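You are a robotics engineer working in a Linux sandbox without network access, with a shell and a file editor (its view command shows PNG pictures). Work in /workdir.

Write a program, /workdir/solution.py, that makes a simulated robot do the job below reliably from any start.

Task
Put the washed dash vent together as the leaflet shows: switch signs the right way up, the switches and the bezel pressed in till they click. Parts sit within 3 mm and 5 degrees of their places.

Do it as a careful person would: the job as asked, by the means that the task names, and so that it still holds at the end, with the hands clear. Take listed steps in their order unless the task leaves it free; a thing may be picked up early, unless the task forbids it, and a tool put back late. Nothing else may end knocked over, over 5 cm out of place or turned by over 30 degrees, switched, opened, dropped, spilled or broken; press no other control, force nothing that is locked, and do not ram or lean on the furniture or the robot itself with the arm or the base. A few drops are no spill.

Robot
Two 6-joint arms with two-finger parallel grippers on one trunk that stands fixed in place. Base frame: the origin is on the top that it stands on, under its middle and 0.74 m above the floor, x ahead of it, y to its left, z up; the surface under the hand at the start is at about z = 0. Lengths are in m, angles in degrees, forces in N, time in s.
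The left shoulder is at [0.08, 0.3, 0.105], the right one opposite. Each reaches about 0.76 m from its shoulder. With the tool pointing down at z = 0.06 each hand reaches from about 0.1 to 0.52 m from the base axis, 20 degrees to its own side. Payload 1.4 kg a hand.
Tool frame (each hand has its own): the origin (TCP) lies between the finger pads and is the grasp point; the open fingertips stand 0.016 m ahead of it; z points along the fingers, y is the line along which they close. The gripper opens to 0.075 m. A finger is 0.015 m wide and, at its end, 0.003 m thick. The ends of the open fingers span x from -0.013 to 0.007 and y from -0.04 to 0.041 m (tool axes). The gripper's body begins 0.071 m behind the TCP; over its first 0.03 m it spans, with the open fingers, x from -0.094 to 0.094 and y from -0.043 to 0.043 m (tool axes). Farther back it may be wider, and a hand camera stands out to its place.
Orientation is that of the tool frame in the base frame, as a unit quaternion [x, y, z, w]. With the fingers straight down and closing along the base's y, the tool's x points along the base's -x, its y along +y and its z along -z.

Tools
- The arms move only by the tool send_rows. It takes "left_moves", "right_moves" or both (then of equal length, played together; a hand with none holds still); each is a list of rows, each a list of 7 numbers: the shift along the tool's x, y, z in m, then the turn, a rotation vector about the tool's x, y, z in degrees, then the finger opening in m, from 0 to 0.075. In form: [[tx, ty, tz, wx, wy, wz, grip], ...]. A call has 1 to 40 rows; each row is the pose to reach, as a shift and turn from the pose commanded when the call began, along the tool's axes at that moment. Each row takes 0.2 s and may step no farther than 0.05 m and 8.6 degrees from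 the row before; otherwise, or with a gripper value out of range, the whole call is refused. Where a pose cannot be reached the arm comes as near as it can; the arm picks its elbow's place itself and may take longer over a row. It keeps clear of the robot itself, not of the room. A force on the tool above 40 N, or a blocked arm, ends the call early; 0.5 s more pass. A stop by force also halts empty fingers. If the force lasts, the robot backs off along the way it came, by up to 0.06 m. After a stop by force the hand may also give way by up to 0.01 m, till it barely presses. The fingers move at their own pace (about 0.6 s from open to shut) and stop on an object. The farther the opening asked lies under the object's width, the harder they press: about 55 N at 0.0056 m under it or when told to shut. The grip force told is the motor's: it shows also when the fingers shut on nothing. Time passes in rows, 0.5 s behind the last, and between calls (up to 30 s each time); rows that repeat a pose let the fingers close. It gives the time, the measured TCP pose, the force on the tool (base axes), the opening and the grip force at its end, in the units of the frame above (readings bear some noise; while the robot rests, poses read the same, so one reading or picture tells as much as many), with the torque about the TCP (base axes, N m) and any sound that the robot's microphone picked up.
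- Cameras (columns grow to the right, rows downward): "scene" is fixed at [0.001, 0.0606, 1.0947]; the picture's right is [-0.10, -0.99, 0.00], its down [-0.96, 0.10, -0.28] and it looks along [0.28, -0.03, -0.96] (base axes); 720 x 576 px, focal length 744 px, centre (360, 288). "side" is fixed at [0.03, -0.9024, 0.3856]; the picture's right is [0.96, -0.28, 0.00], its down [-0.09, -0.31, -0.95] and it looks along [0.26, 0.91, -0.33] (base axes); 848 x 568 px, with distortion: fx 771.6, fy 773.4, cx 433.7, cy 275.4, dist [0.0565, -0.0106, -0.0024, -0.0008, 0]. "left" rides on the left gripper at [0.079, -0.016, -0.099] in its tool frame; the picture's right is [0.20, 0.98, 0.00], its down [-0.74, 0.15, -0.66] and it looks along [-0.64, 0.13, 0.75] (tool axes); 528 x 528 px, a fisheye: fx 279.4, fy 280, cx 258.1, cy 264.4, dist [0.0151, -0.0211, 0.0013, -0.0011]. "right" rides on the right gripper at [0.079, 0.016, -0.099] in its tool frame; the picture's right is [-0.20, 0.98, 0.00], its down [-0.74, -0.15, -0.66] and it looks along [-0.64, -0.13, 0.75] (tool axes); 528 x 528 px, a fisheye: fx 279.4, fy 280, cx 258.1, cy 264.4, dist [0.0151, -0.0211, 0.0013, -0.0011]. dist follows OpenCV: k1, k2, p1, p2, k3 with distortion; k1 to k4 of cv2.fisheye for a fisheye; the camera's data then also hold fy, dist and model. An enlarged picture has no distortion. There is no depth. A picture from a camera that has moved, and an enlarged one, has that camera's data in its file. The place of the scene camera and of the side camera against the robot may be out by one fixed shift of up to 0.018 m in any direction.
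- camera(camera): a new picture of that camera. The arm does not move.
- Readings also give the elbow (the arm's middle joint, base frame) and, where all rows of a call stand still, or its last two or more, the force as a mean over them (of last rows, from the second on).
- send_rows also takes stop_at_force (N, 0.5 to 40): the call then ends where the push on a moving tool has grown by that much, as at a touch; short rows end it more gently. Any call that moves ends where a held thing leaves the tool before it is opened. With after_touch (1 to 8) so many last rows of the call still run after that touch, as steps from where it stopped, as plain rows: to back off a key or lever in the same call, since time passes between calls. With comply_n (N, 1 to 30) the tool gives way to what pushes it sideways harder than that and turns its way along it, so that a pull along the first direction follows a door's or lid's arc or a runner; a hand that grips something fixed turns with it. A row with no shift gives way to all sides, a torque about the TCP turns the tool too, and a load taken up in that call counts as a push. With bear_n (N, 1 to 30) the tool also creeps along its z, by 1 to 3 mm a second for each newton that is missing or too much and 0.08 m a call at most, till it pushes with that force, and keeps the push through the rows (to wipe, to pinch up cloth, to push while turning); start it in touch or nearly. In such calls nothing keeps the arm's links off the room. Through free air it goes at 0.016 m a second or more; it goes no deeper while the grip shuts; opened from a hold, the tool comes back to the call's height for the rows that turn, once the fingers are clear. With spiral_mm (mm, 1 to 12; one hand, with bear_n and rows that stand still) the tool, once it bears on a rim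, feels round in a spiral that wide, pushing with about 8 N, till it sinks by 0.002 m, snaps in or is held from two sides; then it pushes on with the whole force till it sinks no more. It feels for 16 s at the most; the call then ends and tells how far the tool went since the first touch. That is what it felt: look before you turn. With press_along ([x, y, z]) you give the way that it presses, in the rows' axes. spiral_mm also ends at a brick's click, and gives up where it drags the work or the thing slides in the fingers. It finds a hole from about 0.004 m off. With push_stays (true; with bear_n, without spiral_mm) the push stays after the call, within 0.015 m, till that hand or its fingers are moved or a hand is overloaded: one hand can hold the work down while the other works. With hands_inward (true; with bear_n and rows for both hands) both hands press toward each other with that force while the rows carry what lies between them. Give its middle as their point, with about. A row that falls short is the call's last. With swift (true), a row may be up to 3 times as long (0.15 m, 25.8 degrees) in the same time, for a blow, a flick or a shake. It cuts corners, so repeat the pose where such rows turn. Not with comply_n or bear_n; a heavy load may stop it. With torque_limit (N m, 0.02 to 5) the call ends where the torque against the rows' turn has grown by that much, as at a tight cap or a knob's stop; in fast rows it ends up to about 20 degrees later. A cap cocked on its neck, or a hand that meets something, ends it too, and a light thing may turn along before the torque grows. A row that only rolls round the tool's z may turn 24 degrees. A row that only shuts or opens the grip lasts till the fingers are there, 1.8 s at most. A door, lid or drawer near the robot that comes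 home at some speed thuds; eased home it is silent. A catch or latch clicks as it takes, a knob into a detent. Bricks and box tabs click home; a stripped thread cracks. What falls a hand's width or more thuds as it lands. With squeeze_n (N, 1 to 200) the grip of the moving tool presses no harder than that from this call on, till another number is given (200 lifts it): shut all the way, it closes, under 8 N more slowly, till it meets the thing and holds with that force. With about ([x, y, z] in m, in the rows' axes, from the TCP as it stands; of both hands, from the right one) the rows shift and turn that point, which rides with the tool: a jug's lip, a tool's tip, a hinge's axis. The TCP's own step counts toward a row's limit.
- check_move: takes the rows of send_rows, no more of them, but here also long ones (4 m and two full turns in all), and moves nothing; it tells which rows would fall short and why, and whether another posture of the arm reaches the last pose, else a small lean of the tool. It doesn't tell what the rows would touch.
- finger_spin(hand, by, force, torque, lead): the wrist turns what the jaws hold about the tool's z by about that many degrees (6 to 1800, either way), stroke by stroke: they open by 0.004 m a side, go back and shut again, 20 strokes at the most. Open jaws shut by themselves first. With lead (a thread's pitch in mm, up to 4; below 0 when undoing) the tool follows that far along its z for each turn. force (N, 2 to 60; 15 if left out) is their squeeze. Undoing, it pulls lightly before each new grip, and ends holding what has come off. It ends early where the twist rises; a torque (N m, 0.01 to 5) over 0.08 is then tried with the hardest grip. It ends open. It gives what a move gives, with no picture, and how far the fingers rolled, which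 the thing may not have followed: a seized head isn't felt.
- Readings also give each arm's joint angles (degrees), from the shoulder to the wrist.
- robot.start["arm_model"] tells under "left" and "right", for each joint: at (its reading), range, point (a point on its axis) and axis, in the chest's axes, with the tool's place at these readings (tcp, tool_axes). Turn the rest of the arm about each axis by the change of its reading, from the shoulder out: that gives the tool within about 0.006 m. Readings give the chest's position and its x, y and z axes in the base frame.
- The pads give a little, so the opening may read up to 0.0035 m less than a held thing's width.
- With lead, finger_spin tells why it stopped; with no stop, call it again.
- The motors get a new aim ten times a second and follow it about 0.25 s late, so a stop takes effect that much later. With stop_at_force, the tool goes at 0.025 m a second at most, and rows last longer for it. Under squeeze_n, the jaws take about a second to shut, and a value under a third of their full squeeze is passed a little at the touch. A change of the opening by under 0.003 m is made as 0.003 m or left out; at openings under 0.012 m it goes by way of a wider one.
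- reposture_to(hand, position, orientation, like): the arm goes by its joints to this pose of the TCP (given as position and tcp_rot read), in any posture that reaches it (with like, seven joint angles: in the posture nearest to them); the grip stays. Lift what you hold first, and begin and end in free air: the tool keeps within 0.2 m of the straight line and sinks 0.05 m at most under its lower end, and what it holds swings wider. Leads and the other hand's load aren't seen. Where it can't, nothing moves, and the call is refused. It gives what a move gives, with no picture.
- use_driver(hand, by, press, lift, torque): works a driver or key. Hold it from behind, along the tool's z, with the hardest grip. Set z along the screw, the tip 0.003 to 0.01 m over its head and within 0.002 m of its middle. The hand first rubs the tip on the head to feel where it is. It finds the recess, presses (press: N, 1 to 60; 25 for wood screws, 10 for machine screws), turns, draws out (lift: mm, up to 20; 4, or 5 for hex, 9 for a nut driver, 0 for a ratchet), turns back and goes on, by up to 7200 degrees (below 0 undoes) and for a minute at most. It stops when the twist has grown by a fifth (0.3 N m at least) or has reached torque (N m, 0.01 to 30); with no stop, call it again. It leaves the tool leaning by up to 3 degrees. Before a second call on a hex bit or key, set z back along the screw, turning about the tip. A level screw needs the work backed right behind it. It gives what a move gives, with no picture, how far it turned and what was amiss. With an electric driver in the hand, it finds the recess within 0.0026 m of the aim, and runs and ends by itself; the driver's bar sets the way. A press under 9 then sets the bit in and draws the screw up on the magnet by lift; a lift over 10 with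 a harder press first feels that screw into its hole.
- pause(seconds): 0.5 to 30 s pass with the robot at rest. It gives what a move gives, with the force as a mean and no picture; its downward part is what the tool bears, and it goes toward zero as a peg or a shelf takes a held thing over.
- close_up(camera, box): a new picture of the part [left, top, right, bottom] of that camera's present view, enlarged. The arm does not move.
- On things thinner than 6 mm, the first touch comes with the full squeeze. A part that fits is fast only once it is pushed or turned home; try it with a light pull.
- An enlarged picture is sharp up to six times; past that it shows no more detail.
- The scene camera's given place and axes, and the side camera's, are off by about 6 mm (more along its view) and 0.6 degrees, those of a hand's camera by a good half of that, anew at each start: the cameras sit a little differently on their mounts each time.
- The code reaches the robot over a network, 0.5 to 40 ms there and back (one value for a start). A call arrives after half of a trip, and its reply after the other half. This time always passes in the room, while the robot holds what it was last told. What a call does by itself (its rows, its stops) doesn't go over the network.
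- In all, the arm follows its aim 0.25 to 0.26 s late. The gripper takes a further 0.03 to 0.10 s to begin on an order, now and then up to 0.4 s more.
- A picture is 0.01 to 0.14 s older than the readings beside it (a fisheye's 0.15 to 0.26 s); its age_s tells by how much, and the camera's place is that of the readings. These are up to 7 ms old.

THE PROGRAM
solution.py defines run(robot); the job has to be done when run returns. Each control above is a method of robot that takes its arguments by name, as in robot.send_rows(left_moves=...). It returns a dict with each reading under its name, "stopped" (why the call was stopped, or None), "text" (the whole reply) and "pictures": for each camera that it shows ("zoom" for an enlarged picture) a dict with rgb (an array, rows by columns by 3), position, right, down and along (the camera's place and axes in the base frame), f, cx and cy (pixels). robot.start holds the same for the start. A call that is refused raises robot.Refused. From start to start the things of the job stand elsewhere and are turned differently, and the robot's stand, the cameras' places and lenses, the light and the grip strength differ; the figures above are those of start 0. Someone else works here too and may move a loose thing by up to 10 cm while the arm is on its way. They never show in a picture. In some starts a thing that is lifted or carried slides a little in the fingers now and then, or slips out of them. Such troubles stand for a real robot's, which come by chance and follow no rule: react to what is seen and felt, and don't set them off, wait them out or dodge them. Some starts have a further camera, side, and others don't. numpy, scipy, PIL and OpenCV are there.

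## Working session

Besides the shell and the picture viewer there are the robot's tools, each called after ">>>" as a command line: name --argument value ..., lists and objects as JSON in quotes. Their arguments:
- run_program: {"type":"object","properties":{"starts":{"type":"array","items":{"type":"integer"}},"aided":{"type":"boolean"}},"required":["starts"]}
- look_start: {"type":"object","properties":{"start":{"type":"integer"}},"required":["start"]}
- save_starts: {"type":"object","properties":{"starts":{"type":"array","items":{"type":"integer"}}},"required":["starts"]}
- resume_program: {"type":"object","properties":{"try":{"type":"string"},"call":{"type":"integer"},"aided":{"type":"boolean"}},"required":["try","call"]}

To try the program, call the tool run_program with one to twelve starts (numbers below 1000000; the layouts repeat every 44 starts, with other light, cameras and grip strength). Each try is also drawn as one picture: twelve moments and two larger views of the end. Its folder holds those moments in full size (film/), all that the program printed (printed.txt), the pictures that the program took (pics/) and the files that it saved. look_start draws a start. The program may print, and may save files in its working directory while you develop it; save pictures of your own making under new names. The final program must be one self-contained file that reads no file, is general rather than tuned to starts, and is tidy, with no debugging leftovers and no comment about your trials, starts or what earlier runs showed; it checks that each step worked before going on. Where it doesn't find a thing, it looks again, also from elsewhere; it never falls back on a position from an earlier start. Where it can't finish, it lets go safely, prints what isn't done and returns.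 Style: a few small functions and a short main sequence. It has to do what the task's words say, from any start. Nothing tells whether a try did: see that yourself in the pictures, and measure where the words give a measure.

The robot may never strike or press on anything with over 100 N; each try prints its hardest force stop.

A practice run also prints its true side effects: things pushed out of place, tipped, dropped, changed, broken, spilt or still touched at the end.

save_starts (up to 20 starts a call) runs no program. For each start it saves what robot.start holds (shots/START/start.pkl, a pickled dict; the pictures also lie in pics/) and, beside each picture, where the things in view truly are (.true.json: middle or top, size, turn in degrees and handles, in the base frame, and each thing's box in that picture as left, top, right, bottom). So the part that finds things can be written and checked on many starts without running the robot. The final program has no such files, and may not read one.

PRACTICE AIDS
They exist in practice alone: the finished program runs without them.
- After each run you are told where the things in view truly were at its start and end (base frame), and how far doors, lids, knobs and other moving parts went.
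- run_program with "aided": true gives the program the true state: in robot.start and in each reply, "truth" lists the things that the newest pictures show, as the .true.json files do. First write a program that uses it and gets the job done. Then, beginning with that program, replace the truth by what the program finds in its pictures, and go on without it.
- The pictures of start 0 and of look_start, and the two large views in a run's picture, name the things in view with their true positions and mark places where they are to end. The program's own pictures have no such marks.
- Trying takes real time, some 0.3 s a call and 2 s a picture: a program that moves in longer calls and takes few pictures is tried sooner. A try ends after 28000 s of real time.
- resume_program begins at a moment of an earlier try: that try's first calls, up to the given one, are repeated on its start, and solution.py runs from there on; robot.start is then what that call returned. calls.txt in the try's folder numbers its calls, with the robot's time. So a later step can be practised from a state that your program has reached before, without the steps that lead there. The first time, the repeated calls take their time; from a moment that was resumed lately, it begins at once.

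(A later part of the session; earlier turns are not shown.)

```bash
cd /workdir && cat src/l_skills.py src/f_arm.py
```

```text
# ---------------------------------------------------------------- taking and putting

def stance(bench, arm, part, frame, grip, skews=SQUARE):
    """The tool's pose for a part at a pose, how high above that the way is free, and the skew that it takes."""
    ground = bench.ground(part)
    options = [(*stances(arm, ground, part.shape, frame[None], np.array([grip]), *skew), skew) for skew in skews]
    costs, tools, lifts, skew = min(options, key=lambda option: option[0][0])
    if np.isinf(costs[0]):
        raise Setback(f"the {arm.side} hand has no room at the {part.kind.name}")
    return tools[0], lifts[0], skew


def holds(arm, grip):
    return max(grip["width"] - 4, 1.2) < arm.opening < grip["width"] + 2.5


def close_on(arm, part, grip):
    arm.set_grip(0)
    note("  closed %.1f of %.1f" % (arm.opening, grip["width"]))
    if not holds(arm, grip):
        arm.set_grip(grip["width"] + 2 * SLACK)
        part.sighted = False
        raise Setback(f"the {arm.side} hand missed the {part.kind.name}")
    slid = gap(grip["pose"], inv(part.frame) @ arm.tool()) * (1, 0, 1, 0, 1, 0)
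    arm.load, arm.hold, arm.play = part, grip.copy(), 1.5
    arm.hold["pose"] = grip["pose"] @ twist(slid)


def let_go(arm, frame, slack=SLACK):
    """Opens the fingers on a part that is to come to rest at a pose."""
    arm.load.frame, arm.load = frame, None
    arm.set_grip(arm.hold["width"] + 2 * slack)


def rise(arm, height):
    start = arm.tool()
    arm.glide(shift(z=min(height, 18)) @ start)
    if height > 20:
        arm.glide(shift(z=height) @ start, 20)


def back_off(arm):
    arm.glide(arm.tool() @ shift(z=-20))
    arm.glide(arm.tool() @ shift(z=-70), 15)


def pick(bench, arm, part, grip):
    arm.grip = grip["width"] + 2 * SLACK
    tool, lift, skew = stance(bench, arm, part, part.frame, grip, SKEWED)
    note("pick", part.kind.name, arm.side, part.frame[:3, 3], "width", grip["width"], "tool z", tool[:3, 2] * 10, skew)
    bench.visit(arm, shift(z=lift) @ tool)
    sight(bench, arm, part, 12)
    tool, lift, _ = stance(bench, arm, part, part.frame, grip, [skew])
    above = part.corners()[:, 2].max() + 8 - place(tool, (0, 0, 16))[2]
    arm.reach(shift(z=min(above, lift)) @ tool, 12)
    sight(bench, arm, part, 4)
    tool, lift, _ = stance(bench, arm, part, part.frame, grip, [skew])
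    arm.reach(tool)
    if grip["floor"] and (floor := bench.ground(part).clearance(place(arm.tool(), hand_points(round(arm.opening))[0]), 1)) < 5:
        arm.glide(shift(z=-floor - 2.5) @ arm.tool())
    close_on(arm, part, grip)
    rise(arm, lift)
    check_hold(arm)


def bring(bench, arm, frame):
    """Takes the held part to where it is free above a pose, and tells how high that is."""
    lift = stance(bench, arm, arm.load, frame, arm.hold)[1]
    bench.visit(arm, shift(z=lift) @ frame @ arm.hold["pose"])
    return lift


def put_down(bench, arm, frame):
    note("put down", arm.load.kind.name, frame[:3, 3])
    lift = bring(bench, arm, frame)
    check_hold(arm)
    tool = stance(bench, arm, arm.load, frame, arm.hold)[0]
    arm.reach(shift(z=12) @ tool, 12)
    arm.glide(shift(z=-2.5) @ tool, 4)
    let_go(arm, frame)
    rise(arm, lift)


def set_aside(bench, arm):
    """Puts the held part on the table in whichever way is easiest."""
    part, ground = arm.load, bench.ground()
    frames = table_poses(bench.arms, ground, part.kind, (part.kind.rests[:, None] @ EITHER_WAY).reshape(-1, 4, 4))
    costs = efforts(bench.arms, ground, part.shape, frames, np.array([arm.hold]))[bench.arms.index(arm), :, 0]
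    put_down(bench, arm, frames[costs.argmin()])
    part.sighted = False


def hand_over(bench, giver, frame, grip):
    note("hand over", giver.load.kind.name, "from", giver.side)
    part, taker = giver.load, bench.other(giver)
    bench.visit(giver, frame @ giver.hold["pose"])
    check_hold(giver)
    part.frame, taker.grip = giver.tool() @ inv(giver.hold["pose"]), grip["width"] + 2 * SLACK
    bench.go(taker, taker.solve(part.frame @ grip["pose"] @ shift(z=-90)))
    bench.locate(taker)
    for off, behind in ((16, 25), (4, 0)):
        sight(bench, taker, part, off)
        taker.reach(part.frame @ grip["pose"] @ shift(z=-behind), 10 if behind else 6)
    close_on(taker, part, grip)
    let_go(giver, part.frame)
    back_off(giver)
    bench.park(giver)
    check_hold(taker)


# ---------------------------------------------------------------- seating

def hover(bench, arm, goal, height):
    """Holds a part still at that height over a pose, and looks how it is placed."""
    arm.reach(shift(z=height) @ goal @ arm.hold["pose"], 12)
    arm.settle(shift(z=height) @ goal @ arm.hold["pose"])
    aim_at(bench, arm, goal)


def lower(bench, arm, goal, beyond):
    """Lowers a part to a pose, aiming that far beyond it, and tells how far off it has come to rest."""
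    arm.glide(shift(z=-beyond) @ goal @ arm.hold["pose"], 3.5)
    return aim_at(bench, arm, goal)


def drop_in(bench, arm, seat, mouth):
    """Sets a vane's tabs on their slots, lets it go and nudges it to both sides, so that it drops."""
    for along in (0, 0, 1.5, -1.5, 3, -3):
        hover(bench, arm, mouth @ shift(x=along), 20)
        off = lower(bench, arm, mouth @ shift(x=along), 2)
        if 2 < off[2] < 7:
            off = lower(bench, arm, mouth @ shift(x=along), 5)
        if off[2] < 2 and abs(off[0]) < 1.3 and abs(off[1]) < 3.5 and norm(off[3:]) < 6:
            break
    else:
        raise Setback(f"the {arm.load.kind.name} doesn't go in")
    let_go(arm, seat, 3)
    start = shift(z=-3) @ arm.tool()
    for side in (1, -1, 0):
        arm.glide(start @ shift(y=side * 7), 2)
    arm.set_grip(arm.hold["width"] + 2 * SLACK)


def feel_in(bench, arm, seat, mouth):
    """Sets a part on the mouth of its place, feels round till it sinks in, and lets it go in its seat."""
    for _ in range(3):
        hover(bench, arm, mouth, 8)
        height = lower(bench, arm, mouth, 7)[2]
        if height > -3:
            if not arm.send([arm.aim] * 3, bear_n=6, spiral_mm=3, press_along=(-arm.tool()[2, :3]).tolist()):
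                arm.send([arm.solve(shift(z=-15) @ arm.tool())], stop_at_force=1)
            height = aim_at(bench, arm, mouth)[2]
        if height < -1.5 and lower(bench, arm, seat, 2)[2] < 5:
            return let_go(arm, seat, 4)
    raise Setback(f"the {arm.load.kind.name} doesn't go in")


def fit_in(bench, arm, seat, twin):
    """Puts the held part in its seat; twin is the pose at the seat's mouth in which its grip was planned."""
    kind, mouth = arm.load.kind, shift(z=arm.load.kind.travel) @ seat
    arm.hold["pose"] = inv(mouth) @ twin @ arm.hold["pose"]
    note("seat", kind.name, arm.side, mouth[:3, 3], "tool z", (mouth @ arm.hold["pose"])[:3, 2] * 10)
    for one in bench.arms:
        one.clicked = False
    bring(bench, arm, mouth)
    aim_at(bench, arm, mouth)
    (drop_in if kind.name.endswith("vane") else feel_in)(bench, arm, seat, mouth)
    rise(arm, 35)


def press(arm):
    """Presses straight down, harder and harder, till it clicks or the force is high; then eases off."""
    start = arm.aim
    for aim in arm.chain.solve(pose(np.outer(np.arange(8, 121, 8), (0, 0, -1))) @ arm.chain.forward(start)):
        if arm.chain.room(aim) < 0.5 or arm.send([aim] * 3) or arm.clicked or arm.force[2] > 37:
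            break
        note("   press", arm.force, place(arm.tool(), (0, 0, 16)))
    note("  pressed", arm.clicked, arm.force, place(arm.tool(), (0, 0, 16)))
    arm.send(arm.spaced([arm.aim, start, start], 20))


def press_home(bench, part, seat):
    """Presses a part with the fingertips until it clicks, and tells whether it has."""
    tools = np.array([shift(z=40) @ seat @ way @ turn(y=180 + tilt) @ shift(z=-16) for way in EITHER_WAY for tilt in (0, 12, -12)])
    for _ in range(3):
        if any(arm.clicked for arm in bench.arms):
            break
        arm, tool = bench.approach(bench.arms, tools, part.kind.push, 130)
        bench.register(arm, arm.look(seat[:3, 3] + box(110, 110, 0)))
        arm.reach(shift(z=-35) @ tool, 12)
        arm.glide(shift(z=-40) @ tool)
        press(arm)
        rise(arm, 30)
        arm.shunned.append(bench.latest[1])
    return any(arm.clicked for arm in bench.arms)

# ---------------------------------------------------------------- an arm

BAND = np.array([0.33, 0.65, 0.68, 0.45, 0.33, 0.42])       # how far friction lets each joint rest from its aim
SHAKE = np.array([0.6, 1.0, -1.1, 0.8, 0.5, 0.8])           # a swing that frees each joint
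PLAY = np.array([0.35, 0.1, 0.1, 0.1, 0.2, 0.2])            # the share of that lag that the link adds to its motor's
LOCAL = np.array([0.15, 0.12, 0.15, 0.2, 0.2, 0.25])        # joint errors that hold only near one posture
FIRST_DOUBT = spread(15, 15, 4, 0.6, 0.6, 1, 2, 2, 2, 0.4, 0.4, 0.4, 1, 1, 1, 2, 2, 2.5, 0.01, 0.1, 0.15, 0.3, 0.3, 0.01, *LOCAL)
BALLS = np.array([55, 45, 45, 60, 40, 40, 45, 40, 45, 45, 75, 35, 25, 35])


class Setback(Exception):
    """A step did not come out as it should."""


class Arm:
    """One arm. It learns how its true poses in the work frame differ from its readings.

    errors holds the base's and the tool's offsets, the joints' offsets, their give under weight, and local errors.
    """

    def __init__(self, robot, side):
        start = robot.start
        self.robot, self.side, self.sign = robot, side, 1 if side == "left" else -1
        self.load, self.hold, self.play = None, None, 0.0     # the part in hand, its grip, and how far that may be off
        self.mounted, self.clicked, self.shunned = 0.0, False, []
        self.chain = Chain(start["arm_model"][side],
                           pose(np.array(start["chest position"]) * 1000, np.array(start["chest axes"]).T))
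        self.read(start)
        self.aim, self.grip, self.base = self.joints.copy(), 75.0, np.eye(4)
        self.wide = Picture(start["pictures"][side])
        self.mount = inv(self.chain.forward(self.joints)) @ self.wide.pose
        self.mount[:3, 3] = 79, np.copysign(16.3, self.mount[1, 3]), -99.8
        self.errors = np.r_[np.zeros(18), 0, 0.05, 0.1, 0.8, 0.6, 0, np.zeros(6)]
        self.doubt = FIRST_DOUBT.copy()

    def read(self, reply):
        joints = np.array(reply[self.side + "_joint angles"])[self.chain.used]
        told = pose(np.array(reply[self.side + "_position"]) * 1000,
                    Rotation.from_quat(reply[self.side + "_tcp_rot"]).as_matrix())
        tool = self.chain.forward(joints)
        slopes = gap(tool, self.chain.forward(joints + 0.01 * np.eye(6))) / 0.01
        self.joints = joints + np.linalg.solve(slopes @ slopes.T + 1.5 * np.eye(6), slopes @ gap(tool, told))
        self.opening, self.reply = reply[self.side + "_opening"] * 1000, reply
        self.clicked |= any(sound in str(reply.get("heard")) for sound in ("snap", "click"))
        self.force = np.array(reply.get(self.side + "_mean force", reply[self.side + "_ft_force"]))

    def bend(self, joints, errors):
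        return errors[..., 12:18] + errors[..., 18:24] * self.chain.loads(joints) + errors[..., 24:]

    def tool_at(self, joints, errors=None):
        errors = self.errors if errors is None else errors
        chain = self.chain.forward(joints + self.bend(joints, errors))
        return twist(errors[..., :6]) @ self.base @ chain @ twist(errors[..., 6:12])

    def tool(self, errors=None):
        return self.tool_at(self.joints - PLAY * np.clip(self.aim - self.joints, -2 * BAND, 2 * BAND), errors)

    def eye(self):
        return self.tool() @ self.mount

    def solve(self, goals):
        """The joint readings at which the tool truly has these poses."""
        joints = self.chain.solve(inv(self.stand()) @ goals @ inv(twist(self.errors[6:12])))
        return joints - self.bend(joints - self.bend(joints, self.errors), self.errors)

    def stand(self):
        """The base's pose in the work frame."""
        return twist(self.errors[:6]) @ self.base

    def balls(self, joints):
        """Centres of balls that cover the arm and its hand, of the sizes in BALLS."""
        shoulder, elbow, bend, wrist = np.moveaxis(self.chain.hinges(self.chain.links(joints))[0][..., 1:5, :], -2, 0)
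        motor = (self.chain.links(joints)[..., 3, :, :] @ np.r_[self.chain.points[4] - (45, 0, 0), 1])[..., :3]
        bones = np.stack([*np.linspace(shoulder, elbow, 4), *np.linspace(elbow, bend, 4)[1:], wrist, motor], axis=-2)
        hand = place(self.tool_at(joints), [(-45, 0, -125), (-40, 0, -65), (-10, 0, -10), (40, 0, -120), (90, 0, -110)])
        return np.concatenate([place(self.stand(), bones), hand], axis=-2)

    def eye_slopes(self):
        """How the work frame, as the camera sees it, moves with each of the errors."""
        nudged = self.tool(self.errors + 0.01 * np.eye(len(self.errors))) @ self.mount
        return gap(inv(self.eye()), inv(nudged)).T / 0.01

    def doubt_at(self, frame):
        """The covariance of where the camera should see a pose of the work frame."""
        slopes = carry(frame) @ self.eye_slopes()
        return slopes @ self.doubt @ slopes.T

    def learn(self, fit):
        """Takes in a fit of the fixtures."""
        slopes = self.eye_slopes()
        self.doubt = inv(inv(self.doubt) + slopes.T @ fit.knowledge @ slopes)
        self.errors = self.errors + self.doubt @ slopes.T @ fit.knowledge @ gap(inv(self.eye()), fit.frame)

    def look(self, points=None, masked=True):
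        """A picture of the hand's camera: the whole view, or enlarged round these points of the work frame."""
        if points is None:
            picture = Picture(self.robot.camera(camera=self.side)["pictures"][self.side])
        else:
            picture = enlarged(self.robot, self.side, self.wide, place(inv(self.eye()), points))
        for corners in fingers(self.opening) + [palm(self.opening)] if masked else ():
            picture.block(place(inv(self.mount), corners), 0.8)
        return picture

    def find_mount(self):
        """Finds where the camera sits on the hand, from where it sees the fingers."""
        outline = Shape(*map(Block, fingers(self.opening)))
        outline.sharp[:] = False
        outline.one[outline.points[:, 2] < -49] = outline.two[outline.points[:, 2] < -49] = 0
        picture = self.look(place(self.tool(), box(10, self.opening + 30, (-40, 25))), masked=False)
        guesses = [shift(z=nearer) @ inv(self.mount) for nearer in range(-16, 17, 4)]
        fit = search_edges(picture, outline, guesses, 70, told_in(inv(self.mount), spread(8, 8, 8, 0.3, 0.3, 0.3)), scale=2, tries=8)
        note("mount", self.side, "%.2f" % fit.support, inv(fit.frame)[:3, 3])
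        if fit.support > max(self.mounted, 0.55):
            self.mount, self.mounted = inv(fit.frame), fit.support

    def rows(self, path):
        steps = gap(self.chain.forward(self.aim), self.chain.forward(np.array(path))) / (1000, 1000, 1000, 1, 1, 1)
        return [[*step, self.grip / 1000] for step in steps.tolist()]

    def send(self, path, **options):
        """Runs the aim through these joint angles and tells why it stopped, if it did."""
        before = self.joints
        for first in range(0, len(path), 40):
            piece = path[first:first + 40]
            self.read(self.robot.send_rows(**{self.side + "_moves": self.rows(piece)}, **options))
            self.aim = self.joints.copy() if self.reply["stopped"] else np.array(piece[-1])
            if self.reply["stopped"]:
                break
        kept = np.exp(-0.01 - norm(self.joints - before) / 60)
        scale = np.r_[np.ones(24), np.full(6, kept)]
        self.errors, self.doubt = self.errors * scale, self.doubt * np.outer(scale, scale)
        self.doubt[24:, 24:] += np.diag(LOCAL ** 2 * (1 - kept ** 2))
        return self.reply["stopped"]

    def spaced(self, stops, longest=42.0):
        """Joint angles that lead through the stops, in steps of the tool of up to that many mm."""
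        path = []
        for start, stop in zip(stops, stops[1:]):
            tools = self.chain.forward(np.linspace(start, stop, 7))
            steps = 6 * gap(tools[:-1], tools[1:])
            count = int(np.maximum(norm(steps[:, :3], axis=1), 5.6 * norm(steps[:, 3:], axis=1)).max() / longest) + 1
            path += list(np.linspace(start, stop, count + 1)[1:])

    def travel(self, stops, longest=42.0):
        path = self.spaced([self.aim, *stops, stops[-1], stops[-1]], longest)
        for piece in np.array_split(path, len(path) // 41 + 1):
            stopped = self.send(piece)
            self.aim = np.clip(self.aim, self.joints - 1.5 * BAND, self.joints + 1.5 * BAND)
            if stopped or np.abs(piece[-1] - self.joints).max() > 5:
                raise Setback(f"the {self.side} arm fell short ({stopped})")

    def set_grip(self, opening, **options):
        self.grip = float(np.clip(opening, 0, 75))
        self.send([self.aim], **options)

    def glide(self, goal, step=6.0):
        """Goes straight to a pose, with each joint's aim ahead by what its friction takes."""
        way = gap(self.tool(), goal)
        count = int(max(norm(way[:3]), 2 * norm(way[3:])) / step) + 1
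        path = self.solve(self.tool() @ twist(np.outer(np.arange(1, count + 1) / count, way)))
        if self.chain.room(path).min() < 0.3:
            raise Setback(f"the {self.side} arm is at the end of its reach")
        path += BAND * np.clip((path - self.joints) / 0.25, -1, 1)
        if stopped := self.send(self.spaced([self.aim, *path, path[-1]])):
            raise Setback(f"the {self.side} arm was stopped ({stopped})")

    def reach(self, goal, step=6.0):
        """Glides to a pose, and again where it has come to rest off it."""
        for _ in range(3):
            self.glide(goal, step)
            note("    reach", gap(goal, self.tool()))
            if norm(gap(goal, self.tool())[:3]) < 2:
                break

    def settle(self, goal):
        """Comes to rest at a near pose with a dying swing, which friction can't hold short of it."""
        swing = self.solve(goal) + np.outer(np.r_[np.linspace(1.3, 0.3, 12) * (-1) ** np.arange(12), 0], SHAKE)
        for _ in range(2):
            self.send(self.spaced([self.aim, *swing]))
            self.aim = self.joints.copy()
            if np.abs(gap(goal, self.tool())).max() < 1.5:
                break
```

```bash
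cd /workdir && cat src/d_vision.py src/e_kin.py src/g_ground.py
```

```text
# ---------------------------------------------------------------- pictures and edge fitting

ROUGH = 0.12    # how far a shape's edges may lie from the true ones


class Picture:
    """A picture with its lens. pose is the camera's, as the robot tells it."""

    def __init__(self, data):
        self.rgb = np.ascontiguousarray(data["rgb"][:, :, :3])
        self.pose = pose(np.array(data["position"]) * 1000, Rotation.from_matrix(
            np.array([data["right"], data["down"], data["along"]]).T).as_matrix())
        self.focal = np.array([data["f"], data.get("fy", data["f"])])
        self.centre = np.array([data["cx"], data["cy"]]) - 0.5
        self.size = np.array(self.rgb.shape[1::-1])
        self.fisheye = list(data["dist"]) if data.get("model") == "fisheye" else None
        self.tones = cv2.GaussianBlur(self.rgb.astype(np.float32) + 25, (0, 0), 0.7)
        self.blocked, self.maps = np.zeros(self.rgb.shape[:2], np.uint8), {}

    def project(self, points):
        """Pixels of points that are given in the camera's frame."""
        across, depth = points[..., :2], points[..., 2:]
        if self.fisheye is None:
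            return self.centre + self.focal * across / np.maximum(depth, 1.0)
        radius = norm(across, axis=-1, keepdims=True) + 1e-9
        angle = np.arctan2(radius, depth)
        bent = angle * (1 + sum(k * angle ** (2 * i + 2) for i, k in enumerate(self.fisheye)))
        return self.centre + self.focal * across * bent / radius

    def inside(self, pixels, margin=3):
        within = ((pixels > margin) & (pixels < self.size - 1 - margin)).all(axis=-1)
        if self.fisheye is not None:
            within &= norm(pixels - self.centre, axis=-1) < self.focal[0] * 1.05
        column, row = np.moveaxis(np.clip(pixels, 0, self.size - 1).astype(int), -1, 0)
        return within & (self.blocked[row, column] == 0)

    def block(self, corners, margin):
        """Marks the pixels that a convex body hides; its corners are in the camera's frame, the margin in mm."""
        parts = np.linspace(0, 1, 6)[:, None, None, None]
        points = (corners[:, None] * parts + corners[None] * (1 - parts)).reshape(-1, 3)
        outline = cv2.convexHull(np.clip(self.project(points), -5000, 5000).round().astype(np.int32))
        cv2.fillConvexPoly(self.blocked, outline, 1)
        cv2.polylines(self.blocked, [outline], True, 1, int(2 * margin * self.focal[0] / norm(corners.mean(axis=0))) + 3)

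    def sample(self, pixels, image=None):
        pixels = pixels.astype(np.float32)
        return cv2.remap(self.tones if image is None else image, pixels[..., 0], pixels[..., 1],
                         cv2.INTER_LINEAR, borderMode=cv2.BORDER_REPLICATE)

    def edges_of(self, shape, frame, others=(), most=500):
        """Those edge points of a shape that show, with their pixels and the normals there.

        frame is the shape's pose in the camera's frame; others are (shape, frame) that may hide it.
        """
        seen = shape.showing(inv(frame)[:3, 3])
        points = place(frame, shape.points[seen])
        pixels = self.project(points)
        along = self.project(points + shape.along[seen] @ frame[:3, :3].T * 0.1) - pixels
        keep = self.inside(pixels) & (points[:, 2] > 10) & (norm(along, axis=1) > 0.02 * self.focal[0] / norm(points, axis=1))
        for other, other_frame in others:
            back = inv(other_frame)
            keep[keep] = ~other.hides(place(back, points[keep]), back[:3, 3])
        keep = np.flatnonzero(keep)
        keep = keep[np.linspace(0, len(keep) - 1, min(most, len(keep))).astype(int)]
        return seen[keep], pixels[keep], unit(along[keep])[:, ::-1] * (1, -1)

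    def crossings(self, pixels, normals, reach):
        """Offsets and strengths (0 to 1) of the picture's edges along each normal."""
        steps = np.arange(-reach - 2, reach + 3)
        line = pixels[:, None] + steps[None, :, None] * normals[:, None]
        beside = (normals[:, ::-1] * (1, -1))[:, None] * 1.2
        tones = self.sample(line) + self.sample(line + beside) + self.sample(line - beside)
        slope = norm(tones[:, 2:] - tones[:, :-2], axis=2) / 2
        before, here, after = slope[:, :-2], slope[:, 1:-1], slope[:, 2:]
        peak = (here > before) & (here >= after)
        offsets = steps[2:-2] + 0.5 * (before - after) / np.where(peak, before - 2 * here + after, -1)
        contrast = here / norm(tones[:, 2:-2], axis=2)
        return offsets, np.where(peak, contrast ** 2 / (contrast ** 2 + 0.015 ** 2), 0)


def enlarged(robot, camera, wide, points):
    """A new picture of that part of a camera's view which holds these points of its frame."""
    pixels = np.clip(wide.project(points), 0, wide.size)
    share = np.clip(((pixels.max(axis=0) - pixels.min(axis=0)) / wide.size).max(), 1 / 6, 0.62 if wide.fisheye else 1)
    size = share * wide.size
    corner = np.clip((pixels.max(axis=0) + pixels.min(axis=0) - size) / 2, 0, wide.size - size)
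    return Picture(robot.close_up(camera=camera, box=[int(v) for v in (*corner, *(corner + size))])["pictures"]["zoom"])


class Fit:
    """A shape's pose in the camera's frame and how sure it is.

    support is the share of its edges that were found; least is that share in the worst direction.
    """

    def __init__(self, frame, support=0.0, least=0.0, count=0, knowledge=np.zeros((6, 6))):
        self.frame, self.support, self.least, self.count, self.knowledge = frame, support, least, count, knowledge
        self.score = (support + least) / 2 * min(1, count / 50)


def best(finds):
    return max(finds, key=lambda find: find.score)


def level_doubt(back, *sizes):
    """A guess's doubt with these sizes along the axes of the work frame, which the camera sees at back."""
    return lambda guess: told_in(pose(axes=(inv(back) @ guess)[:3, :3]), spread(*sizes))


def fit_edges(picture, shape, guess, doubt, others=(), reaches=(8, 4, 2), start=None):
    """Moves a shape from its guessed pose until its edges lie on those of the picture.

    doubt is the covariance of the guess, as shifts and turns in the shape's axes, or a function that gives it.
    """
    prior, frame = inv(doubt(guess) if callable(doubt) else doubt), guess if start is None else start
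    for reach in reaches:
        seen, pixels, normals = picture.edges_of(shape, frame, others)
        if len(seen) < 12:
            return Fit(frame)
        offsets, strengths = picture.crossings(pixels, normals, reach + 1)
        nudged = picture.project(place(frame @ twist(0.01 * np.eye(6)), shape.points[seen]))
        moved = ((nudged - pixels) * normals).sum(axis=2).T / 0.01
        off, step = gap(guess, frame), np.zeros(6)
        rough = ROUGH * picture.focal[0] / norm(place(frame, shape.points[seen]), axis=1).mean()
        for width in np.hypot(np.geomspace(reach * 0.6, max(reach * 0.2, 0.6), 6), rough):
            errors = offsets - (moved @ step)[:, None]
            votes = strengths * np.exp(-0.5 * (errors / width) ** 2)
            chosen = np.arange(len(votes)), votes.argmax(axis=1)
            weights = votes[chosen] / (width ** 2 * max(1.0, len(seen) / 25))
            knowledge = moved.T @ (moved * weights[:, None])
            step += np.linalg.solve(knowledge + prior, moved.T @ (weights * errors[chosen]) - prior @ (off + step))
        frame = frame @ twist(step)
    found = (strengths * np.exp(-0.5 * errors ** 2 / (1 + rough ** 2))).max(axis=1)
    shares = np.linalg.eigvals(np.linalg.solve(normals.T @ normals + np.eye(2), normals.T @ (normals * found[:, None])))
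    return Fit(frame, found.mean(), shares.real.min(), len(seen), knowledge)


def edge_maps(picture, scale):
    """For eight directions, how strong an edge of the shrunk picture is at or beside each pixel."""
    if scale not in picture.maps:
        small = cv2.resize(np.log(picture.tones), None, fx=1 / scale, fy=1 / scale, interpolation=cv2.INTER_AREA)
        across, down = (cv2.Sobel(small, cv2.CV_32F, *order) / 8 for order in ((1, 0), (0, 1)))
        whole = (across ** 2 + down ** 2).mean(axis=2) + 1e-9
        maps = []
        for angle in np.arange(8) * np.pi / 8:
            part = ((across * np.cos(angle) + down * np.sin(angle)) ** 2).mean(axis=2)
            strength = (part / whole) ** 3 * part / (part + 0.02 ** 2)
            maps.append(cv2.GaussianBlur(strength, (0, 0), 0.8) - 0.5 * cv2.GaussianBlur(strength, (0, 0), 4))
        picture.maps[scale] = np.array(maps, np.float32)
    return picture.maps[scale]


def slide_over(picture, shape, guess, reach, others, scale):
    """Slides a shape's edges over the picture by up to reach pixels; gives the best (score, pose) pairs."""
    seen, pixels, normals = picture.edges_of(shape, guess, others, most=160)
    if len(seen) < 12:
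        return []
    span = int(np.ceil(reach / scale))
    maps = np.pad(edge_maps(picture, scale), ((0, 0), (span + 1, span + 1), (span + 1, span + 1)))
    directions = np.round(np.arctan2(normals[:, 1], normals[:, 0]) / np.pi * 8).astype(int) % 8
    scores = sum(maps[direction, row + 1:row + 2 * span + 2, column + 1:column + 2 * span + 2] for direction, (column, row)
                 in zip(directions, np.round((pixels + 0.5) / scale - 0.5).astype(int))) / len(seen)
    rows, columns = np.nonzero(scores == cv2.dilate(scores, np.ones((5, 5))))
    middle, found = place(guess, shape.points[seen].mean(axis=0)), []
    slope = np.array([picture.project(middle + step) - picture.project(middle) for step in np.eye(3)[:2]]).T
    for peak in np.argsort(-scores[rows, columns])[:3]:
        moved = np.linalg.solve(slope, (np.array([columns[peak], rows[peak]]) - span) * scale)
        found.append((scores[rows[peak], columns[peak]], shift(*moved) @ guess))
    return found


def search_edges(picture, shape, guesses, reach, doubt, others=(), scale=3, tries=4, possible=None):
    """The best fit of a shape near any of the guessed poses, which may be off by reach pixels."""
    found = [(score, frame, guess) for guess in guesses
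             for score, frame in slide_over(picture, shape, guess, reach, others, scale)]
    found.sort(key=lambda item: -item[0])
    fits = [fit_edges(picture, shape, guess, doubt, others, (3 * scale, 2 * scale, 3, 2), frame) for _, frame, guess in found[:tries]]
    return best([*filter(possible, fits), Fit(guesses[0])])

# ---------------------------------------------------------------- kinematics

class Chain:
    """An arm: a swing about the upright, three joints that bend it in a plane, and a wrist of two.

    Its methods take one posture or many. Points and axes are kept as they lie with all joints at zero.
    """

    def __init__(self, model, chest):
        self.used = [i for i, (low, high) in enumerate(model["range"]) if high > low]
        at, self.limits, points, axes = (np.array(model[key], float)[self.used] for key in ("at", "range", "point", "axis"))
        self.points, self.axes = place(chest, points * 1000), unit(axes @ chest[:3, :3].T)
        links = self.links(-at)
        self.tool = links[5] @ chest @ pose(np.array(model["tcp"]) * 1000, rotation(
            Rotation.from_matrix(np.array(model["tool_axes"]).T).as_rotvec(degrees=True)))
        self.points, self.axes = self.hinges(links)
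        self.points[4], self.axes = self.points[5], self.axes.round()
        self.points[:, 1] = self.points[0, 1]

    def links(self, joints):
        """How each link has moved from where it is with all joints at zero."""
        turned = rotation(joints[..., None] * self.axes)
        links = pose(self.points - (turned @ self.points[..., None])[..., 0], turned)
        for i in range(1, 6):
            links[..., i, :, :] = links[..., i - 1, :, :] @ links[..., i, :, :]
        return links

    def hinges(self, links):
        """A point on each joint's axis, and that axis."""
        points, axes = ((links[..., :3, :3] @ vectors[..., None])[..., 0] for vectors in (self.points, self.axes))
        return points + links[..., :3, 3], axes

    def forward(self, joints):
        return self.links(joints)[..., 5, :, :] @ self.tool

    def solve(self, goals):
        """The joint angles for poses of the tool; where one is too far, the elbow is beyond its end."""
        last = goals @ inv(self.tool)
        wrist = last[..., :3, :3] @ self.points[5] + last[..., :3, 3] - self.points[0]
        swing = np.degrees(np.arctan2(wrist[..., 1], wrist[..., 0]))
        rest, side = rotation(swing[..., None] * (0, 0, -1)) @ last[..., :3, :3], self.axes[4, 0]
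        pitch = np.arctan2(side * rest[..., 0, 1], side * rest[..., 2, 1])
        shoulder, upper, fore, hand = np.diff(self.points[:5] @ (1j, 0, 1))
        reach = wrist[..., 2] + 1j * norm(wrist[..., :2], axis=-1) - shoulder - hand * np.exp(1j * pitch)
        cosine = (abs(reach) ** 2 - abs(upper) ** 2 - abs(fore) ** 2) / (2 * abs(upper * fore))
        elbow = np.where(cosine < 0.99, np.arccos(np.clip(cosine, -1, 1)) - np.angle(fore / upper), -1)
        lean = np.angle(reach / (upper + fore * np.exp(1j * elbow)))
        joints = np.degrees([np.radians(swing) * self.axes[0, 2], lean, elbow, pitch - lean - elbow,
                             np.arccos(np.clip(rest[..., 1, 1], -1, 1)),
                             np.arctan2(side * rest[..., 1, 0], -side * rest[..., 1, 2])])
        return (np.moveaxis(joints, 0, -1) + 180) % 360 - 180

    def room(self, joints):
        """How far the joints are from their ends."""
        return np.minimum(joints - self.limits[:, 0], self.limits[:, 1] - joints).min(axis=-1)

    def loads(self, joints):
        """The torque of the arm's own weight on each joint, in N m."""
        links = self.links(joints)
        points, axes = self.hinges(links)
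        hand = (links[..., 5, :, :] @ self.tool @ (0, 0, -110, 1))[..., :3]
        centres = np.stack([points[..., 1:3, :].mean(axis=-2), points[..., 2:4, :].mean(axis=-2), points[..., 4, :], hand], axis=-2)
        levers = np.cross(centres[..., None, :, :] - points[..., None, :], axes[..., None, :])[..., 2]
        return (levers * (np.array([1, 2, 3, 5]) >= np.arange(6)[:, None])) @ (1.5, 1.0, 0.5, 0.9) * 0.00981

# ---------------------------------------------------------------- keeping clear

MARGIN = 14     # a hand on its way stays this far from everything
LOOSE = 32      # no loose part stands higher than this
PARKED = np.array([-140, 22, 60, 75, 90, 0.0])


class Ground:
    """The height of what stands on the table, in cells of 1 mm."""

    LOW, SIZE = np.array([-450, -900]), np.array([1000, 1800])

    def __init__(self, items):
        self.heights, self.widened = np.zeros(self.SIZE[::-1], np.int16), {}
        solids = [(solid, frame, place(frame, solid.corners)) for shape, frame in items for solid in shape.solids]
        for solid, frame, corners in sorted(solids, key=lambda item: item[2][:, 2].max()):
            rings = [self.cell(place(frame, ring)) for ring in solid.rings] or [cv2.convexHull(self.cell(corners))]
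            cv2.fillPoly(self.heights, rings, int(round(corners[:, 2].max())))

    def cell(self, points):
        return np.clip(np.round(points[..., :2] - self.LOW), 0, self.SIZE - 1).astype(np.int32)

    def clearance(self, points, beside):
        """How far each set of points is above all that is within that many mm beside it."""
        if beside not in self.widened:
            disc = cv2.getStructuringElement(cv2.MORPH_ELLIPSE if beside < 15 else cv2.MORPH_RECT, (2 * beside + 1,) * 2)
            self.widened[beside] = cv2.dilate(self.heights, disc)
        column, row = np.moveaxis(self.cell(points), -1, 0)
        return (points[..., 2] - self.widened[beside][row, column]).min(axis=-1)


def arm_clear(arm, ground, joints):
    """How far the forearm and the wrist keep off the ground."""
    return ground.clearance(arm.balls(joints)[..., 4:9, :], 50) - 50


def apart(balls, other_balls):
    """How far two arms are from each other."""
    return (norm(balls[..., :, None, :] - other_balls[..., None, :, :], axis=-1) - BALLS - BALLS[:, None]).min(axis=(-1, -2))


def bulk(arm):
    """Points of the hand and of what it holds, in the tool's frame."""
    carried = [place(inv(arm.hold["pose"]), arm.load.shape.points[::4])] if arm.load else []
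    return np.vstack(hand_points(round(max(arm.opening, arm.grip))) + carried)


def route(arm, other, ground, goal):
    """The shortest free way to a posture, by way of raised postures at either end."""
    points, other_balls = bulk(arm), other.balls(other.joints)

    def margins(joints):
        hand = place(arm.tool_at(joints), points)
        return np.array([arm.chain.room(joints), ground.clearance(hand, MARGIN) - MARGIN, ground.clearance(hand, 2) - MARGIN,
                         hand[..., 2].min(axis=-1) - LOOSE - MARGIN, arm_clear(arm, ground, joints),
                         apart(arm.balls(joints), other_balls)]).T

    def free(start, end):
        along = margins(np.linspace(start, end, int(np.abs(end - start).max() / 1.5) + 2))
        return (along > np.minimum(along[[0, -1]].min(axis=0), 0) - 1.5).all()

    def raised(joints):
        lifted = arm.solve(pose([(0, 0, z) for z in (25, 50, 90, 140)]) @ arm.tool_at(joints))
        leaned = joints + np.outer((6, 12, 20, 30), (0, -1, 0, 0, 0, 0))
        folded = np.array([(joints[0] - swing, -15, 85, pitch, 90, joints[5]) for swing in (0, 30) for pitch in (40, 70)])
        near, folded = (stops[margins(stops).min(axis=1) > 0] for stops in (np.vstack([lifted, leaned]), folded))
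        stops = [[stop] for stop in (*near, *folded) if free(joints, stop)]
        return [[]] + stops + [way + [stop] for way in stops[:3] for stop in folded if free(way[0], stop)]

    if free(arm.joints, goal):
        return [goal]
    ways = [([arm.joints] + first, last[::-1] + [goal]) for first, last in itertools.product(raised(arm.joints), raised(goal))]
    for first, last in sorted(ways, key=lambda way: norm(np.diff(way[0] + way[1], axis=0), axis=1).sum()):
        if free(first[-1], last[0]):
            return [stop for stop in first[1:] + last for _ in range(2)][:-1]
    raise Setback(f"the {arm.side} arm finds no free way")
```

```bash
cd /workdir && cat src/h_plan.py src/j_bench.py
```

```text
# ---------------------------------------------------------------- choosing grips

SLACK = 6       # how far each finger stands off a part before it closes
SET_DOWN, HAND_OVER = 4.0, 4.0      # what those detours cost
SQUARE = [(0, 0)]       # how a hand may lean and turn off its grip; the part comes into line as the fingers close
SKEWED = list(itertools.product((0, 12, -12, 22, -22), (0, 20, -20)))


def strain(arm, joints):
    """What a posture costs: more near the joints' ends, stretched, folded, across the trunk, or where it has failed."""
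    room, swing, elbow = arm.chain.room(joints), joints[..., 0], joints[..., 2]
    excess = np.maximum([2 - room / 9, 2 - elbow / 25, (elbow - 130) / 10, (swing - 65) / 10], 0)
    shunned = sum(3 * np.exp(-(norm(joints - posture, axis=-1) / 30) ** 2) for posture in arm.shunned)
    return np.where(room > 3, (excess ** 2).sum(axis=0) + shunned, np.inf)


def levelled(tools, lean, yaw):
    """The tools, turned about their pinch so that the fingers are side by side but for a skew; and their former tilts."""
    tilts = np.degrees(np.arcsin(np.clip(tools[:, 2, 1], -1, 1)))
    pinches = tools[:, :3, 3] + PINCH * tools[:, :3, 2]
    axes = rotation((0, 0, yaw)) @ rotation(unit(np.cross((0, 0, 1), tools[:, :3, 1])) * (tilts[:, None] + lean)) @ tools[:, :3, :3]
    return pose(pinches - PINCH * axes[:, :, 2], axes), tilts


def stances(arm, ground, shape, frames, grips, lean=0, yaw=0):
    """For parts at these poses, each with its grip: the cost, the tool's pose, and how high above it the way is free."""
    tools, tilts = levelled(frames @ grips["pose"], lean, yaw)
    costs = strain(arm, arm.solve(tools)) + ((tilts + lean) / 12) ** 2 + 2.5 * (1 + tools[:, 2, 2]) + grips["price"]
    costs += np.where(grips["floor"] & (lean != 0), np.inf, (abs(lean) + abs(yaw)) / 8)
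    lifts = np.zeros(len(tools))
    for width in np.unique(grips["width"]):
        rows = np.flatnonzero(np.isfinite(costs) & (grips["width"] == width))
        for some in np.array_split(rows, len(rows) // 500 + 1):
            tips, body = (place(tools[some], points) for points in hand_points(round(width + 2 * SLACK)))
            rise, part = np.maximum(-ground.clearance(tips, 2), 0), place(frames[some], shape.corners)
            tools[some, 2, 3] += rise
            costs[some] += np.where((rise < 4.5) & (ground.clearance(body, 7) + rise > 7), rise / 4, np.inf)
            costs[some] += 1.5 * (ground.clearance(tips, 5) + rise < -3) + (ground.clearance(body, MARGIN) < MARGIN)
            lowest = np.minimum(tips[..., 2].min(axis=1), part[..., 2].min(axis=1))
            lifts[some] = MARGIN + 4 - np.min([*(ground.clearance(points, MARGIN + 3) for points in (tips, body, part)),
                                               tips[..., 2].min(axis=1) - part[..., 2].max(axis=1), lowest - LOOSE], axis=0)
    lifts = np.minimum(lifts, 125)
    rows = np.flatnonzero(np.isfinite(costs))
    if len(rows):
        above = arm.solve(pose(np.outer(lifts[rows], (0, 0, 1))) @ tools[rows])
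        costs[rows] += np.where(arm_clear(arm, ground, arm.solve(tools[rows])) > 0, strain(arm, above) + lifts[rows] / 60, np.inf)
    return costs, tools, lifts


def efforts(arms, ground, shape, frames, grips, skews=SQUARE):
    """What it costs to take up or put down a part: by arm, pose of the part, and grip."""
    axes = frames[:, None, 2, :3, None] * grips["pose"][None, :, :3, :3]
    stations, ways = np.nonzero((axes[..., 2].sum(axis=-1) < -0.5) & (abs(axes[..., 1].sum(axis=-1)) < 0.5))
    costs = np.full((2, len(frames), len(grips)), np.inf)
    for number, arm in enumerate(arms if len(ways) else ()):
        costs[number, stations, ways] = np.min([stances(arm, ground, shape, frames[stations], grips[ways], *skew)[0] for skew in skews], axis=0)
    return costs


def free_spots(arms, ground, size):
    """A few places where the table is bare, within good reach of both arms or of one."""
    grid = np.array([(x, y, 0.0) for x in range(-200, 200, 15) for y in range(-540, 541, 15)])
    grid = grid[(ground.clearance(grid[:, None], size) >= 0) & (place(inv(arms[0].base), grid)[:, 0] > 90)]
    off = [abs(norm(grid - place(arm.stand(), arm.chain.points[0] * (1, 1, 0)), axis=1) - 300) for arm in arms]
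    spots = []
    for costs in (np.maximum(*off), np.maximum(*off), *(one + 0.1 * two for one, two in (off, off[::-1]))):
        spots += [spot for spot in grid[np.argsort(costs)] if all(norm(spot - other) > 70 for other in spots)][:1]
    return spots


def table_poses(arms, ground, kind, rests):
    """Poses in which a part can be put down, lying in one of these ways."""
    return np.array([shift(*spot) @ turn(z=yaw) @ rest for spot in free_spots(arms, ground, int(kind.radius) + 18)
                     for yaw in range(0, 360, 20) for rest in rests]).reshape(-1, 4, 4)


@functools.cache
def swept_hand(width):
    """The solids that a hand sweeps as it comes up to a part and closes on it."""
    wide = width + 2 * SLACK
    swept = [np.vstack(pair) for pair in zip(fingers(width), fingers(wide))] + hand_body(wide)
    return [Block(np.vstack([corners, corners - (0, 0, 60)])) for corners in swept]


def hands_fit(one, two):
    """Whether two hands can hold a part at once by these grips."""
    for first, second in ((one, two), (two, one)):
        tips, body = (place(inv(first["pose"]) @ second["pose"], points) for points in hand_points(round(second["width"] + 2 * SLACK)))
        for number, block in enumerate(swept_hand(first["width"])):
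            if block.depth(tips).max() > (-4 if number < 4 else -10) or block.depth(body).max() > -10:
                return False
    return True


def air_efforts(arms, ground, grips):
    """Poses of a part in the air between the arms, and what they cost by arm, pose and grip."""
    middle = place(arms[0].stand(), (290, 0, 190))
    frames = pose(middle, Rotation.random(400, random_state=1).as_matrix())
    costs = np.full((2, len(frames), len(grips)), np.inf)
    for number, arm in enumerate(arms):
        tools = frames[:, None] @ grips["pose"]
        rows = (tools[..., 1, 2] * arm.sign < -0.25) & (tools[..., 2, 2] < 0.2) & (tools[..., 0, 2] > -0.3)
        joints = arm.solve(tools[rows])
        clear = (arm_clear(arm, ground, joints) > 0) & (ground.clearance(place(tools[rows], np.vstack(hand_body(40))), 50) > 30)
        behind = strain(arm, arm.solve(tools[rows] @ shift(z=-90)))
        costs[number][rows] = np.where(clear, strain(arm, joints) + behind + np.maximum(tools[rows][:, 2, 2] + 0.5, 0), np.inf)
    return frames, costs + grips["price"]


class Step:
    """Which arm is to hold a part by which grip, and what comes next: "seat", "table" or "hand" at a pose."""

    def __init__(self, arm, grip, action, frame, next_grip=None):
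        self.arm, self.grip, self.action, self.frame, self.next_grip = arm, grip, action, frame, next_grip


def plan(arms, ground, part, grips, starts, goals):
    """The first step of the cheapest way to one of the goal poses; starts is the cost of each arm's first grip."""
    direct = efforts(arms, ground, part.shape, goals, grips) + np.where(grips["seats"], 0, np.inf)
    ahead = direct.min(axis=1)
    if (starts + ahead).min() < starts.min() + ahead.min() + SET_DOWN:
        side, way = np.unravel_index((starts + ahead).argmin(), starts.shape)
        return Step(arms[side], grips[way], "seat", goals[direct[side, :, way].argmin()])
    spots = table_poses(arms, ground, part.kind, part.kind.steady)
    table, (places, air) = efforts(arms, ground, part.shape, spots, grips), air_efforts(arms, ground, grips)
    meet = np.array([(air[0, :, way, None] + air[1]).min(axis=0) for way in range(len(grips))])
    meet[np.isfinite(meet) & ~fitting_pairs(part.kind, grips, np.isfinite(meet))] = np.inf
    for _ in range(4):
        by_table = table + (table + ahead[:, None]).min(axis=(0, 2))[:, None] + SET_DOWN
        by_hand = np.array([meet + ahead[1], meet.T + ahead[0]]) + HAND_OVER
        options = np.array([direct.min(axis=1), by_table.min(axis=1, initial=np.inf), by_hand.min(axis=2)])
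        ahead = options.min(axis=0)
    action, side, way = np.unravel_index((options + starts).argmin(), options.shape)
    note("plan", part.kind.name, "cost %.1f" % (options + starts).min(), "first %.1f" % starts[side, way])
    if np.isinf(options[action, side, way] + starts[side, way]):
        raise Setback(f"no grip gets the {part.kind.name} to its place")
    if action == 0:
        return Step(arms[side], grips[way], "seat", goals[direct[side, :, way].argmin()])
    if action == 1:
        return Step(arms[side], grips[way], "table", spots[by_table[side, :, way].argmin()])
    taken = by_hand[side, way].argmin()
    return Step(arms[side], grips[way], "hand", places[(air[side, :, way] + air[1 - side, :, taken]).argmin()], grips[taken])


def fitting_pairs(kind, grips, wanted):
    """For the wanted pairs of grips, whether two hands can use them at once."""
    fits = np.zeros(wanted.shape, bool)
    for one, two in zip(*np.nonzero(np.triu(wanted | wanted.T))):
        if (one, two) not in kind.fitting or two >= len(kind.grips):
            kind.fitting[one, two] = hands_fit(grips[one], grips[two])
        fits[one, two] = fits[two, one] = kind.fitting[one, two]
    return fits

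# ---------------------------------------------------------------- the bench

LOOKOUTS = [(-90, 90), (110, 90), (0, 380), (250, 300), (-170, 200), (0, 0)]     # where each hand looks, on its own side
STEEP, SHALLOW = ([turn(y=180 - slant) @ shift(z=-distance) @ turn(y=aside) @ shift(-79, 0, 99)
                   for distance in (200, 240, 280) for aside in (22, 10, 0)] for slant in (30, 45))     # tool poses to look from


class Bench:
    """The robot, and what it knows of the things on the table."""

    def __init__(self, robot):
        self.scene, self.arms = SceneCamera(robot), [Arm(robot, side) for side in ("left", "right")]
        self.base, self.leaflet = self.scene.base(), self.scene.leaflet()
        self.fixed = [(SURROUNDS, np.eye(4)), (TRUNK, self.base), (LEAFLET_STAND, self.leaflet)]
        self.parts, self.missed, self.stale = [], [], True
        self.latest = self.arms[0], PARKED      # the arm that was last sent somewhere, and its posture there
        for arm in self.arms:
            arm.base = self.base

    def other(self, arm):
        return self.arms[arm is self.arms[0]]

    def holder(self, part):
        return next((arm for arm in self.arms if arm.load is part), None)

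    def lying(self, without=None):
        """The parts that no hand holds."""
        return [part for part in self.parts if part is not without and not self.holder(part)]

    def loose(self, kind):
        return [part for part in self.parts if part.kind is kind and not part.seated]

    def forget(self, part):
        self.parts.remove(part)
        self.missed.append(part)
        self.stale = True

    def ground(self, without=None):
        return Ground(self.fixed + [(part.shape, part.frame) for part in self.lying(without)])

    def go(self, arm, joints):
        if arm.chain.room(joints) < 1:
            raise Setback(f"the {arm.side} arm can't reach there")
        arm.travel(route(arm, self.other(arm), self.ground(), joints))

    def park(self, arm):
        if np.abs(arm.joints - PARKED).max() > 5:
            self.go(arm, PARKED)

    def visit(self, arm, tool):
        """Takes a hand to a pose, with the other arm out of its way, and finds where it truly is."""
        self.park(self.other(arm))
        self.latest = arm, arm.solve(tool)
        self.go(*self.latest)
        if arm.mounted < 0.7 and not arm.load:
            arm.find_mount()
        self.locate(arm)

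    def approach(self, arms, tools, opening, depth=0):
        """Takes an empty hand to the easiest of these poses that is clear, and from which it could go that deep."""
        ground, costs = self.ground(), []
        free = ground.clearance(place(tools, np.vstack(hand_points(opening))), 40) > 30
        for arm in arms:
            joints = arm.solve(tools)
            cost = strain(arm, joints) + strain(arm, arm.solve(shift(z=-depth) @ tools)) + 5 * tools[:, 2, 2] + tools[:, 2, 3] / 100
            costs.append(np.where(free & (arm_clear(arm, ground, joints) > 0), cost + norm(joints - arm.joints, axis=1) / 80, np.inf))
        if np.isinf(np.min(costs)):
            raise Setback("no hand gets there")
        side, way = np.unravel_index(np.argmin(costs), np.shape(costs))
        arms[side].grip = opening
        self.visit(arms[side], tools[way])
        return arms[side], tools[way]

    def overlook(self, arms, frame, sides=EVERY_WAY, views=STEEP + SHALLOW):
        """Takes a hand to where its camera has a good view of a place, from one of these sides; gives its arm."""
        return self.approach(arms, (frame @ sides[:, None] @ views).reshape(-1, 4, 4), 40)[0]

    def hiding(self, arm, without=None):
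        """The things that may hide something from a hand's camera, with their poses in its frame."""
        near = [part for part in self.lying(without) if norm(part.frame[:2, 3] - arm.tool()[:2, 3]) < 160]
        held = [(arm.load.shape, inv(arm.hold["pose"] @ arm.mount))] if arm.load not in (None, without) else []
        other = self.other(arm)
        return [(part.shape, inv(arm.eye()) @ part.frame) for part in near] + held + [
            (hand_shape(round(other.opening)), inv(arm.eye()) @ other.tool())]

    def locate(self, arm):
        """Corrects an arm's errors from where its camera sees the housing and the racks."""
        picture, expected, hiding = arm.look(), inv(arm.eye()), self.hiding(arm)
        doubt = 4 * arm.doubt_at(np.eye(4)) + spread(1, 1, 1, 0.05, 0.05, 0.05)
        fit = search_edges(picture, FIXTURES, [expected], 12, doubt, hiding, 2, 2)
        if fit.support < 0.72 and len(picture.edges_of(FIXTURES, expected, hiding)[0]) > 300:
            guesses = [turn(*turned) @ expected for turned in itertools.product((-4, 0, 4), (-4, 0, 4), range(-9, 10, 3))]
            wider = search_edges(picture, FIXTURES, guesses, 30, spread(30, 30, 20, 6, 6, 6), hiding, 2, 8)
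            note("  locate wider %.2f %.2f" % (fit.support, wider.support))
            if wider.support > max(fit.support + 0.1, 0.7):
                fit, arm.doubt = wider, arm.doubt + FIRST_DOUBT / 4
        before = arm.tool()
        if fit.support > 0.62 and fit.least > 0.4 and fit.count > 60:
            arm.learn(fit)
        note("  locate", arm.side, "%.2f %.2f" % (fit.support, fit.least), fit.count, gap(before, arm.tool()))

    def register(self, arm, picture):
        """Corrects an arm's errors from a close picture of the housing."""
        doubt = 4 * arm.doubt_at(np.eye(4)) + spread(0.5, 0.5, 0.5, 0.05, 0.05, 0.05)
        fit = fit_edges(picture, HOUSING, inv(arm.eye()), doubt, self.hiding(arm), (12, 6, 3, 2))
        before = arm.tool()
        if fit.support > 0.5:
            arm.learn(fit)
        note("  register %.2f" % fit.support, fit.count, gap(before, arm.tool()))

    def trust(self, camera, part):
        """Lowers a find's score where it can't lie, where none was found before, or where a close look should show it better."""
        sunk = Ground(self.fixed).clearance(place(part.frame, part.shape.points)[:, None], 0) < -14
        if sunk.mean() > 0.2 or (camera is not self.scene and part.score < 0.5):
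            part.score = 0
        elif camera is self.scene:
            part.score *= 0.6 ** sum(other.kind is part.kind and norm(other.middle() - part.middle()) < 10 for other in self.missed)
        return part

    def search(self, camera, wanted):
        """Looks through a camera for the parts that are still missing."""
        bodies = [box(100, 294, (0, TOP)), box(50, 336, (0, 27)), place(self.leaflet @ LEANING, LEAFLET.corners)]
        bodies += [place(self.base, solid.corners) for solid in TRUNK.solids[1:]]
        bodies += [middle + box(*[1.4 * size] * 3) for arm in self.arms if arm is not camera
                   for middle, size in zip(arm.balls(arm.joints), BALLS)]
        overview = Overview(camera, bodies)
        for kind in KINDS:
            if count := wanted.count(kind) - len(self.loose(kind)):
                self.parts += overview.find(kind, count, self.lying(), functools.partial(self.trust, camera))
        note("survey", [(part.kind.name[:4], *part.frame[:3, 3].round().astype(int).tolist(), round(float(part.score), 2)) for part in self.lying() if not part.seated])

    def survey(self, wanted):
        """Finds the loose parts anew. If the first that is wanted doesn't show, the hands go and look."""
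        for arm in self.arms:
            self.park(arm)
        self.parts, self.stale = [part for part in self.parts if part.seated], False
        self.search(self.scene, wanted)
        for (x, y), arm in itertools.product(LOOKOUTS, self.arms):
            if self.loose(wanted[0]):
                return
            with contextlib.suppress(Setback):
                self.search(self.overlook([arm], shift(x, arm.sign * y, 40)), wanted)
        raise Setback(f"no {wanted[0].name} is to be seen")
```

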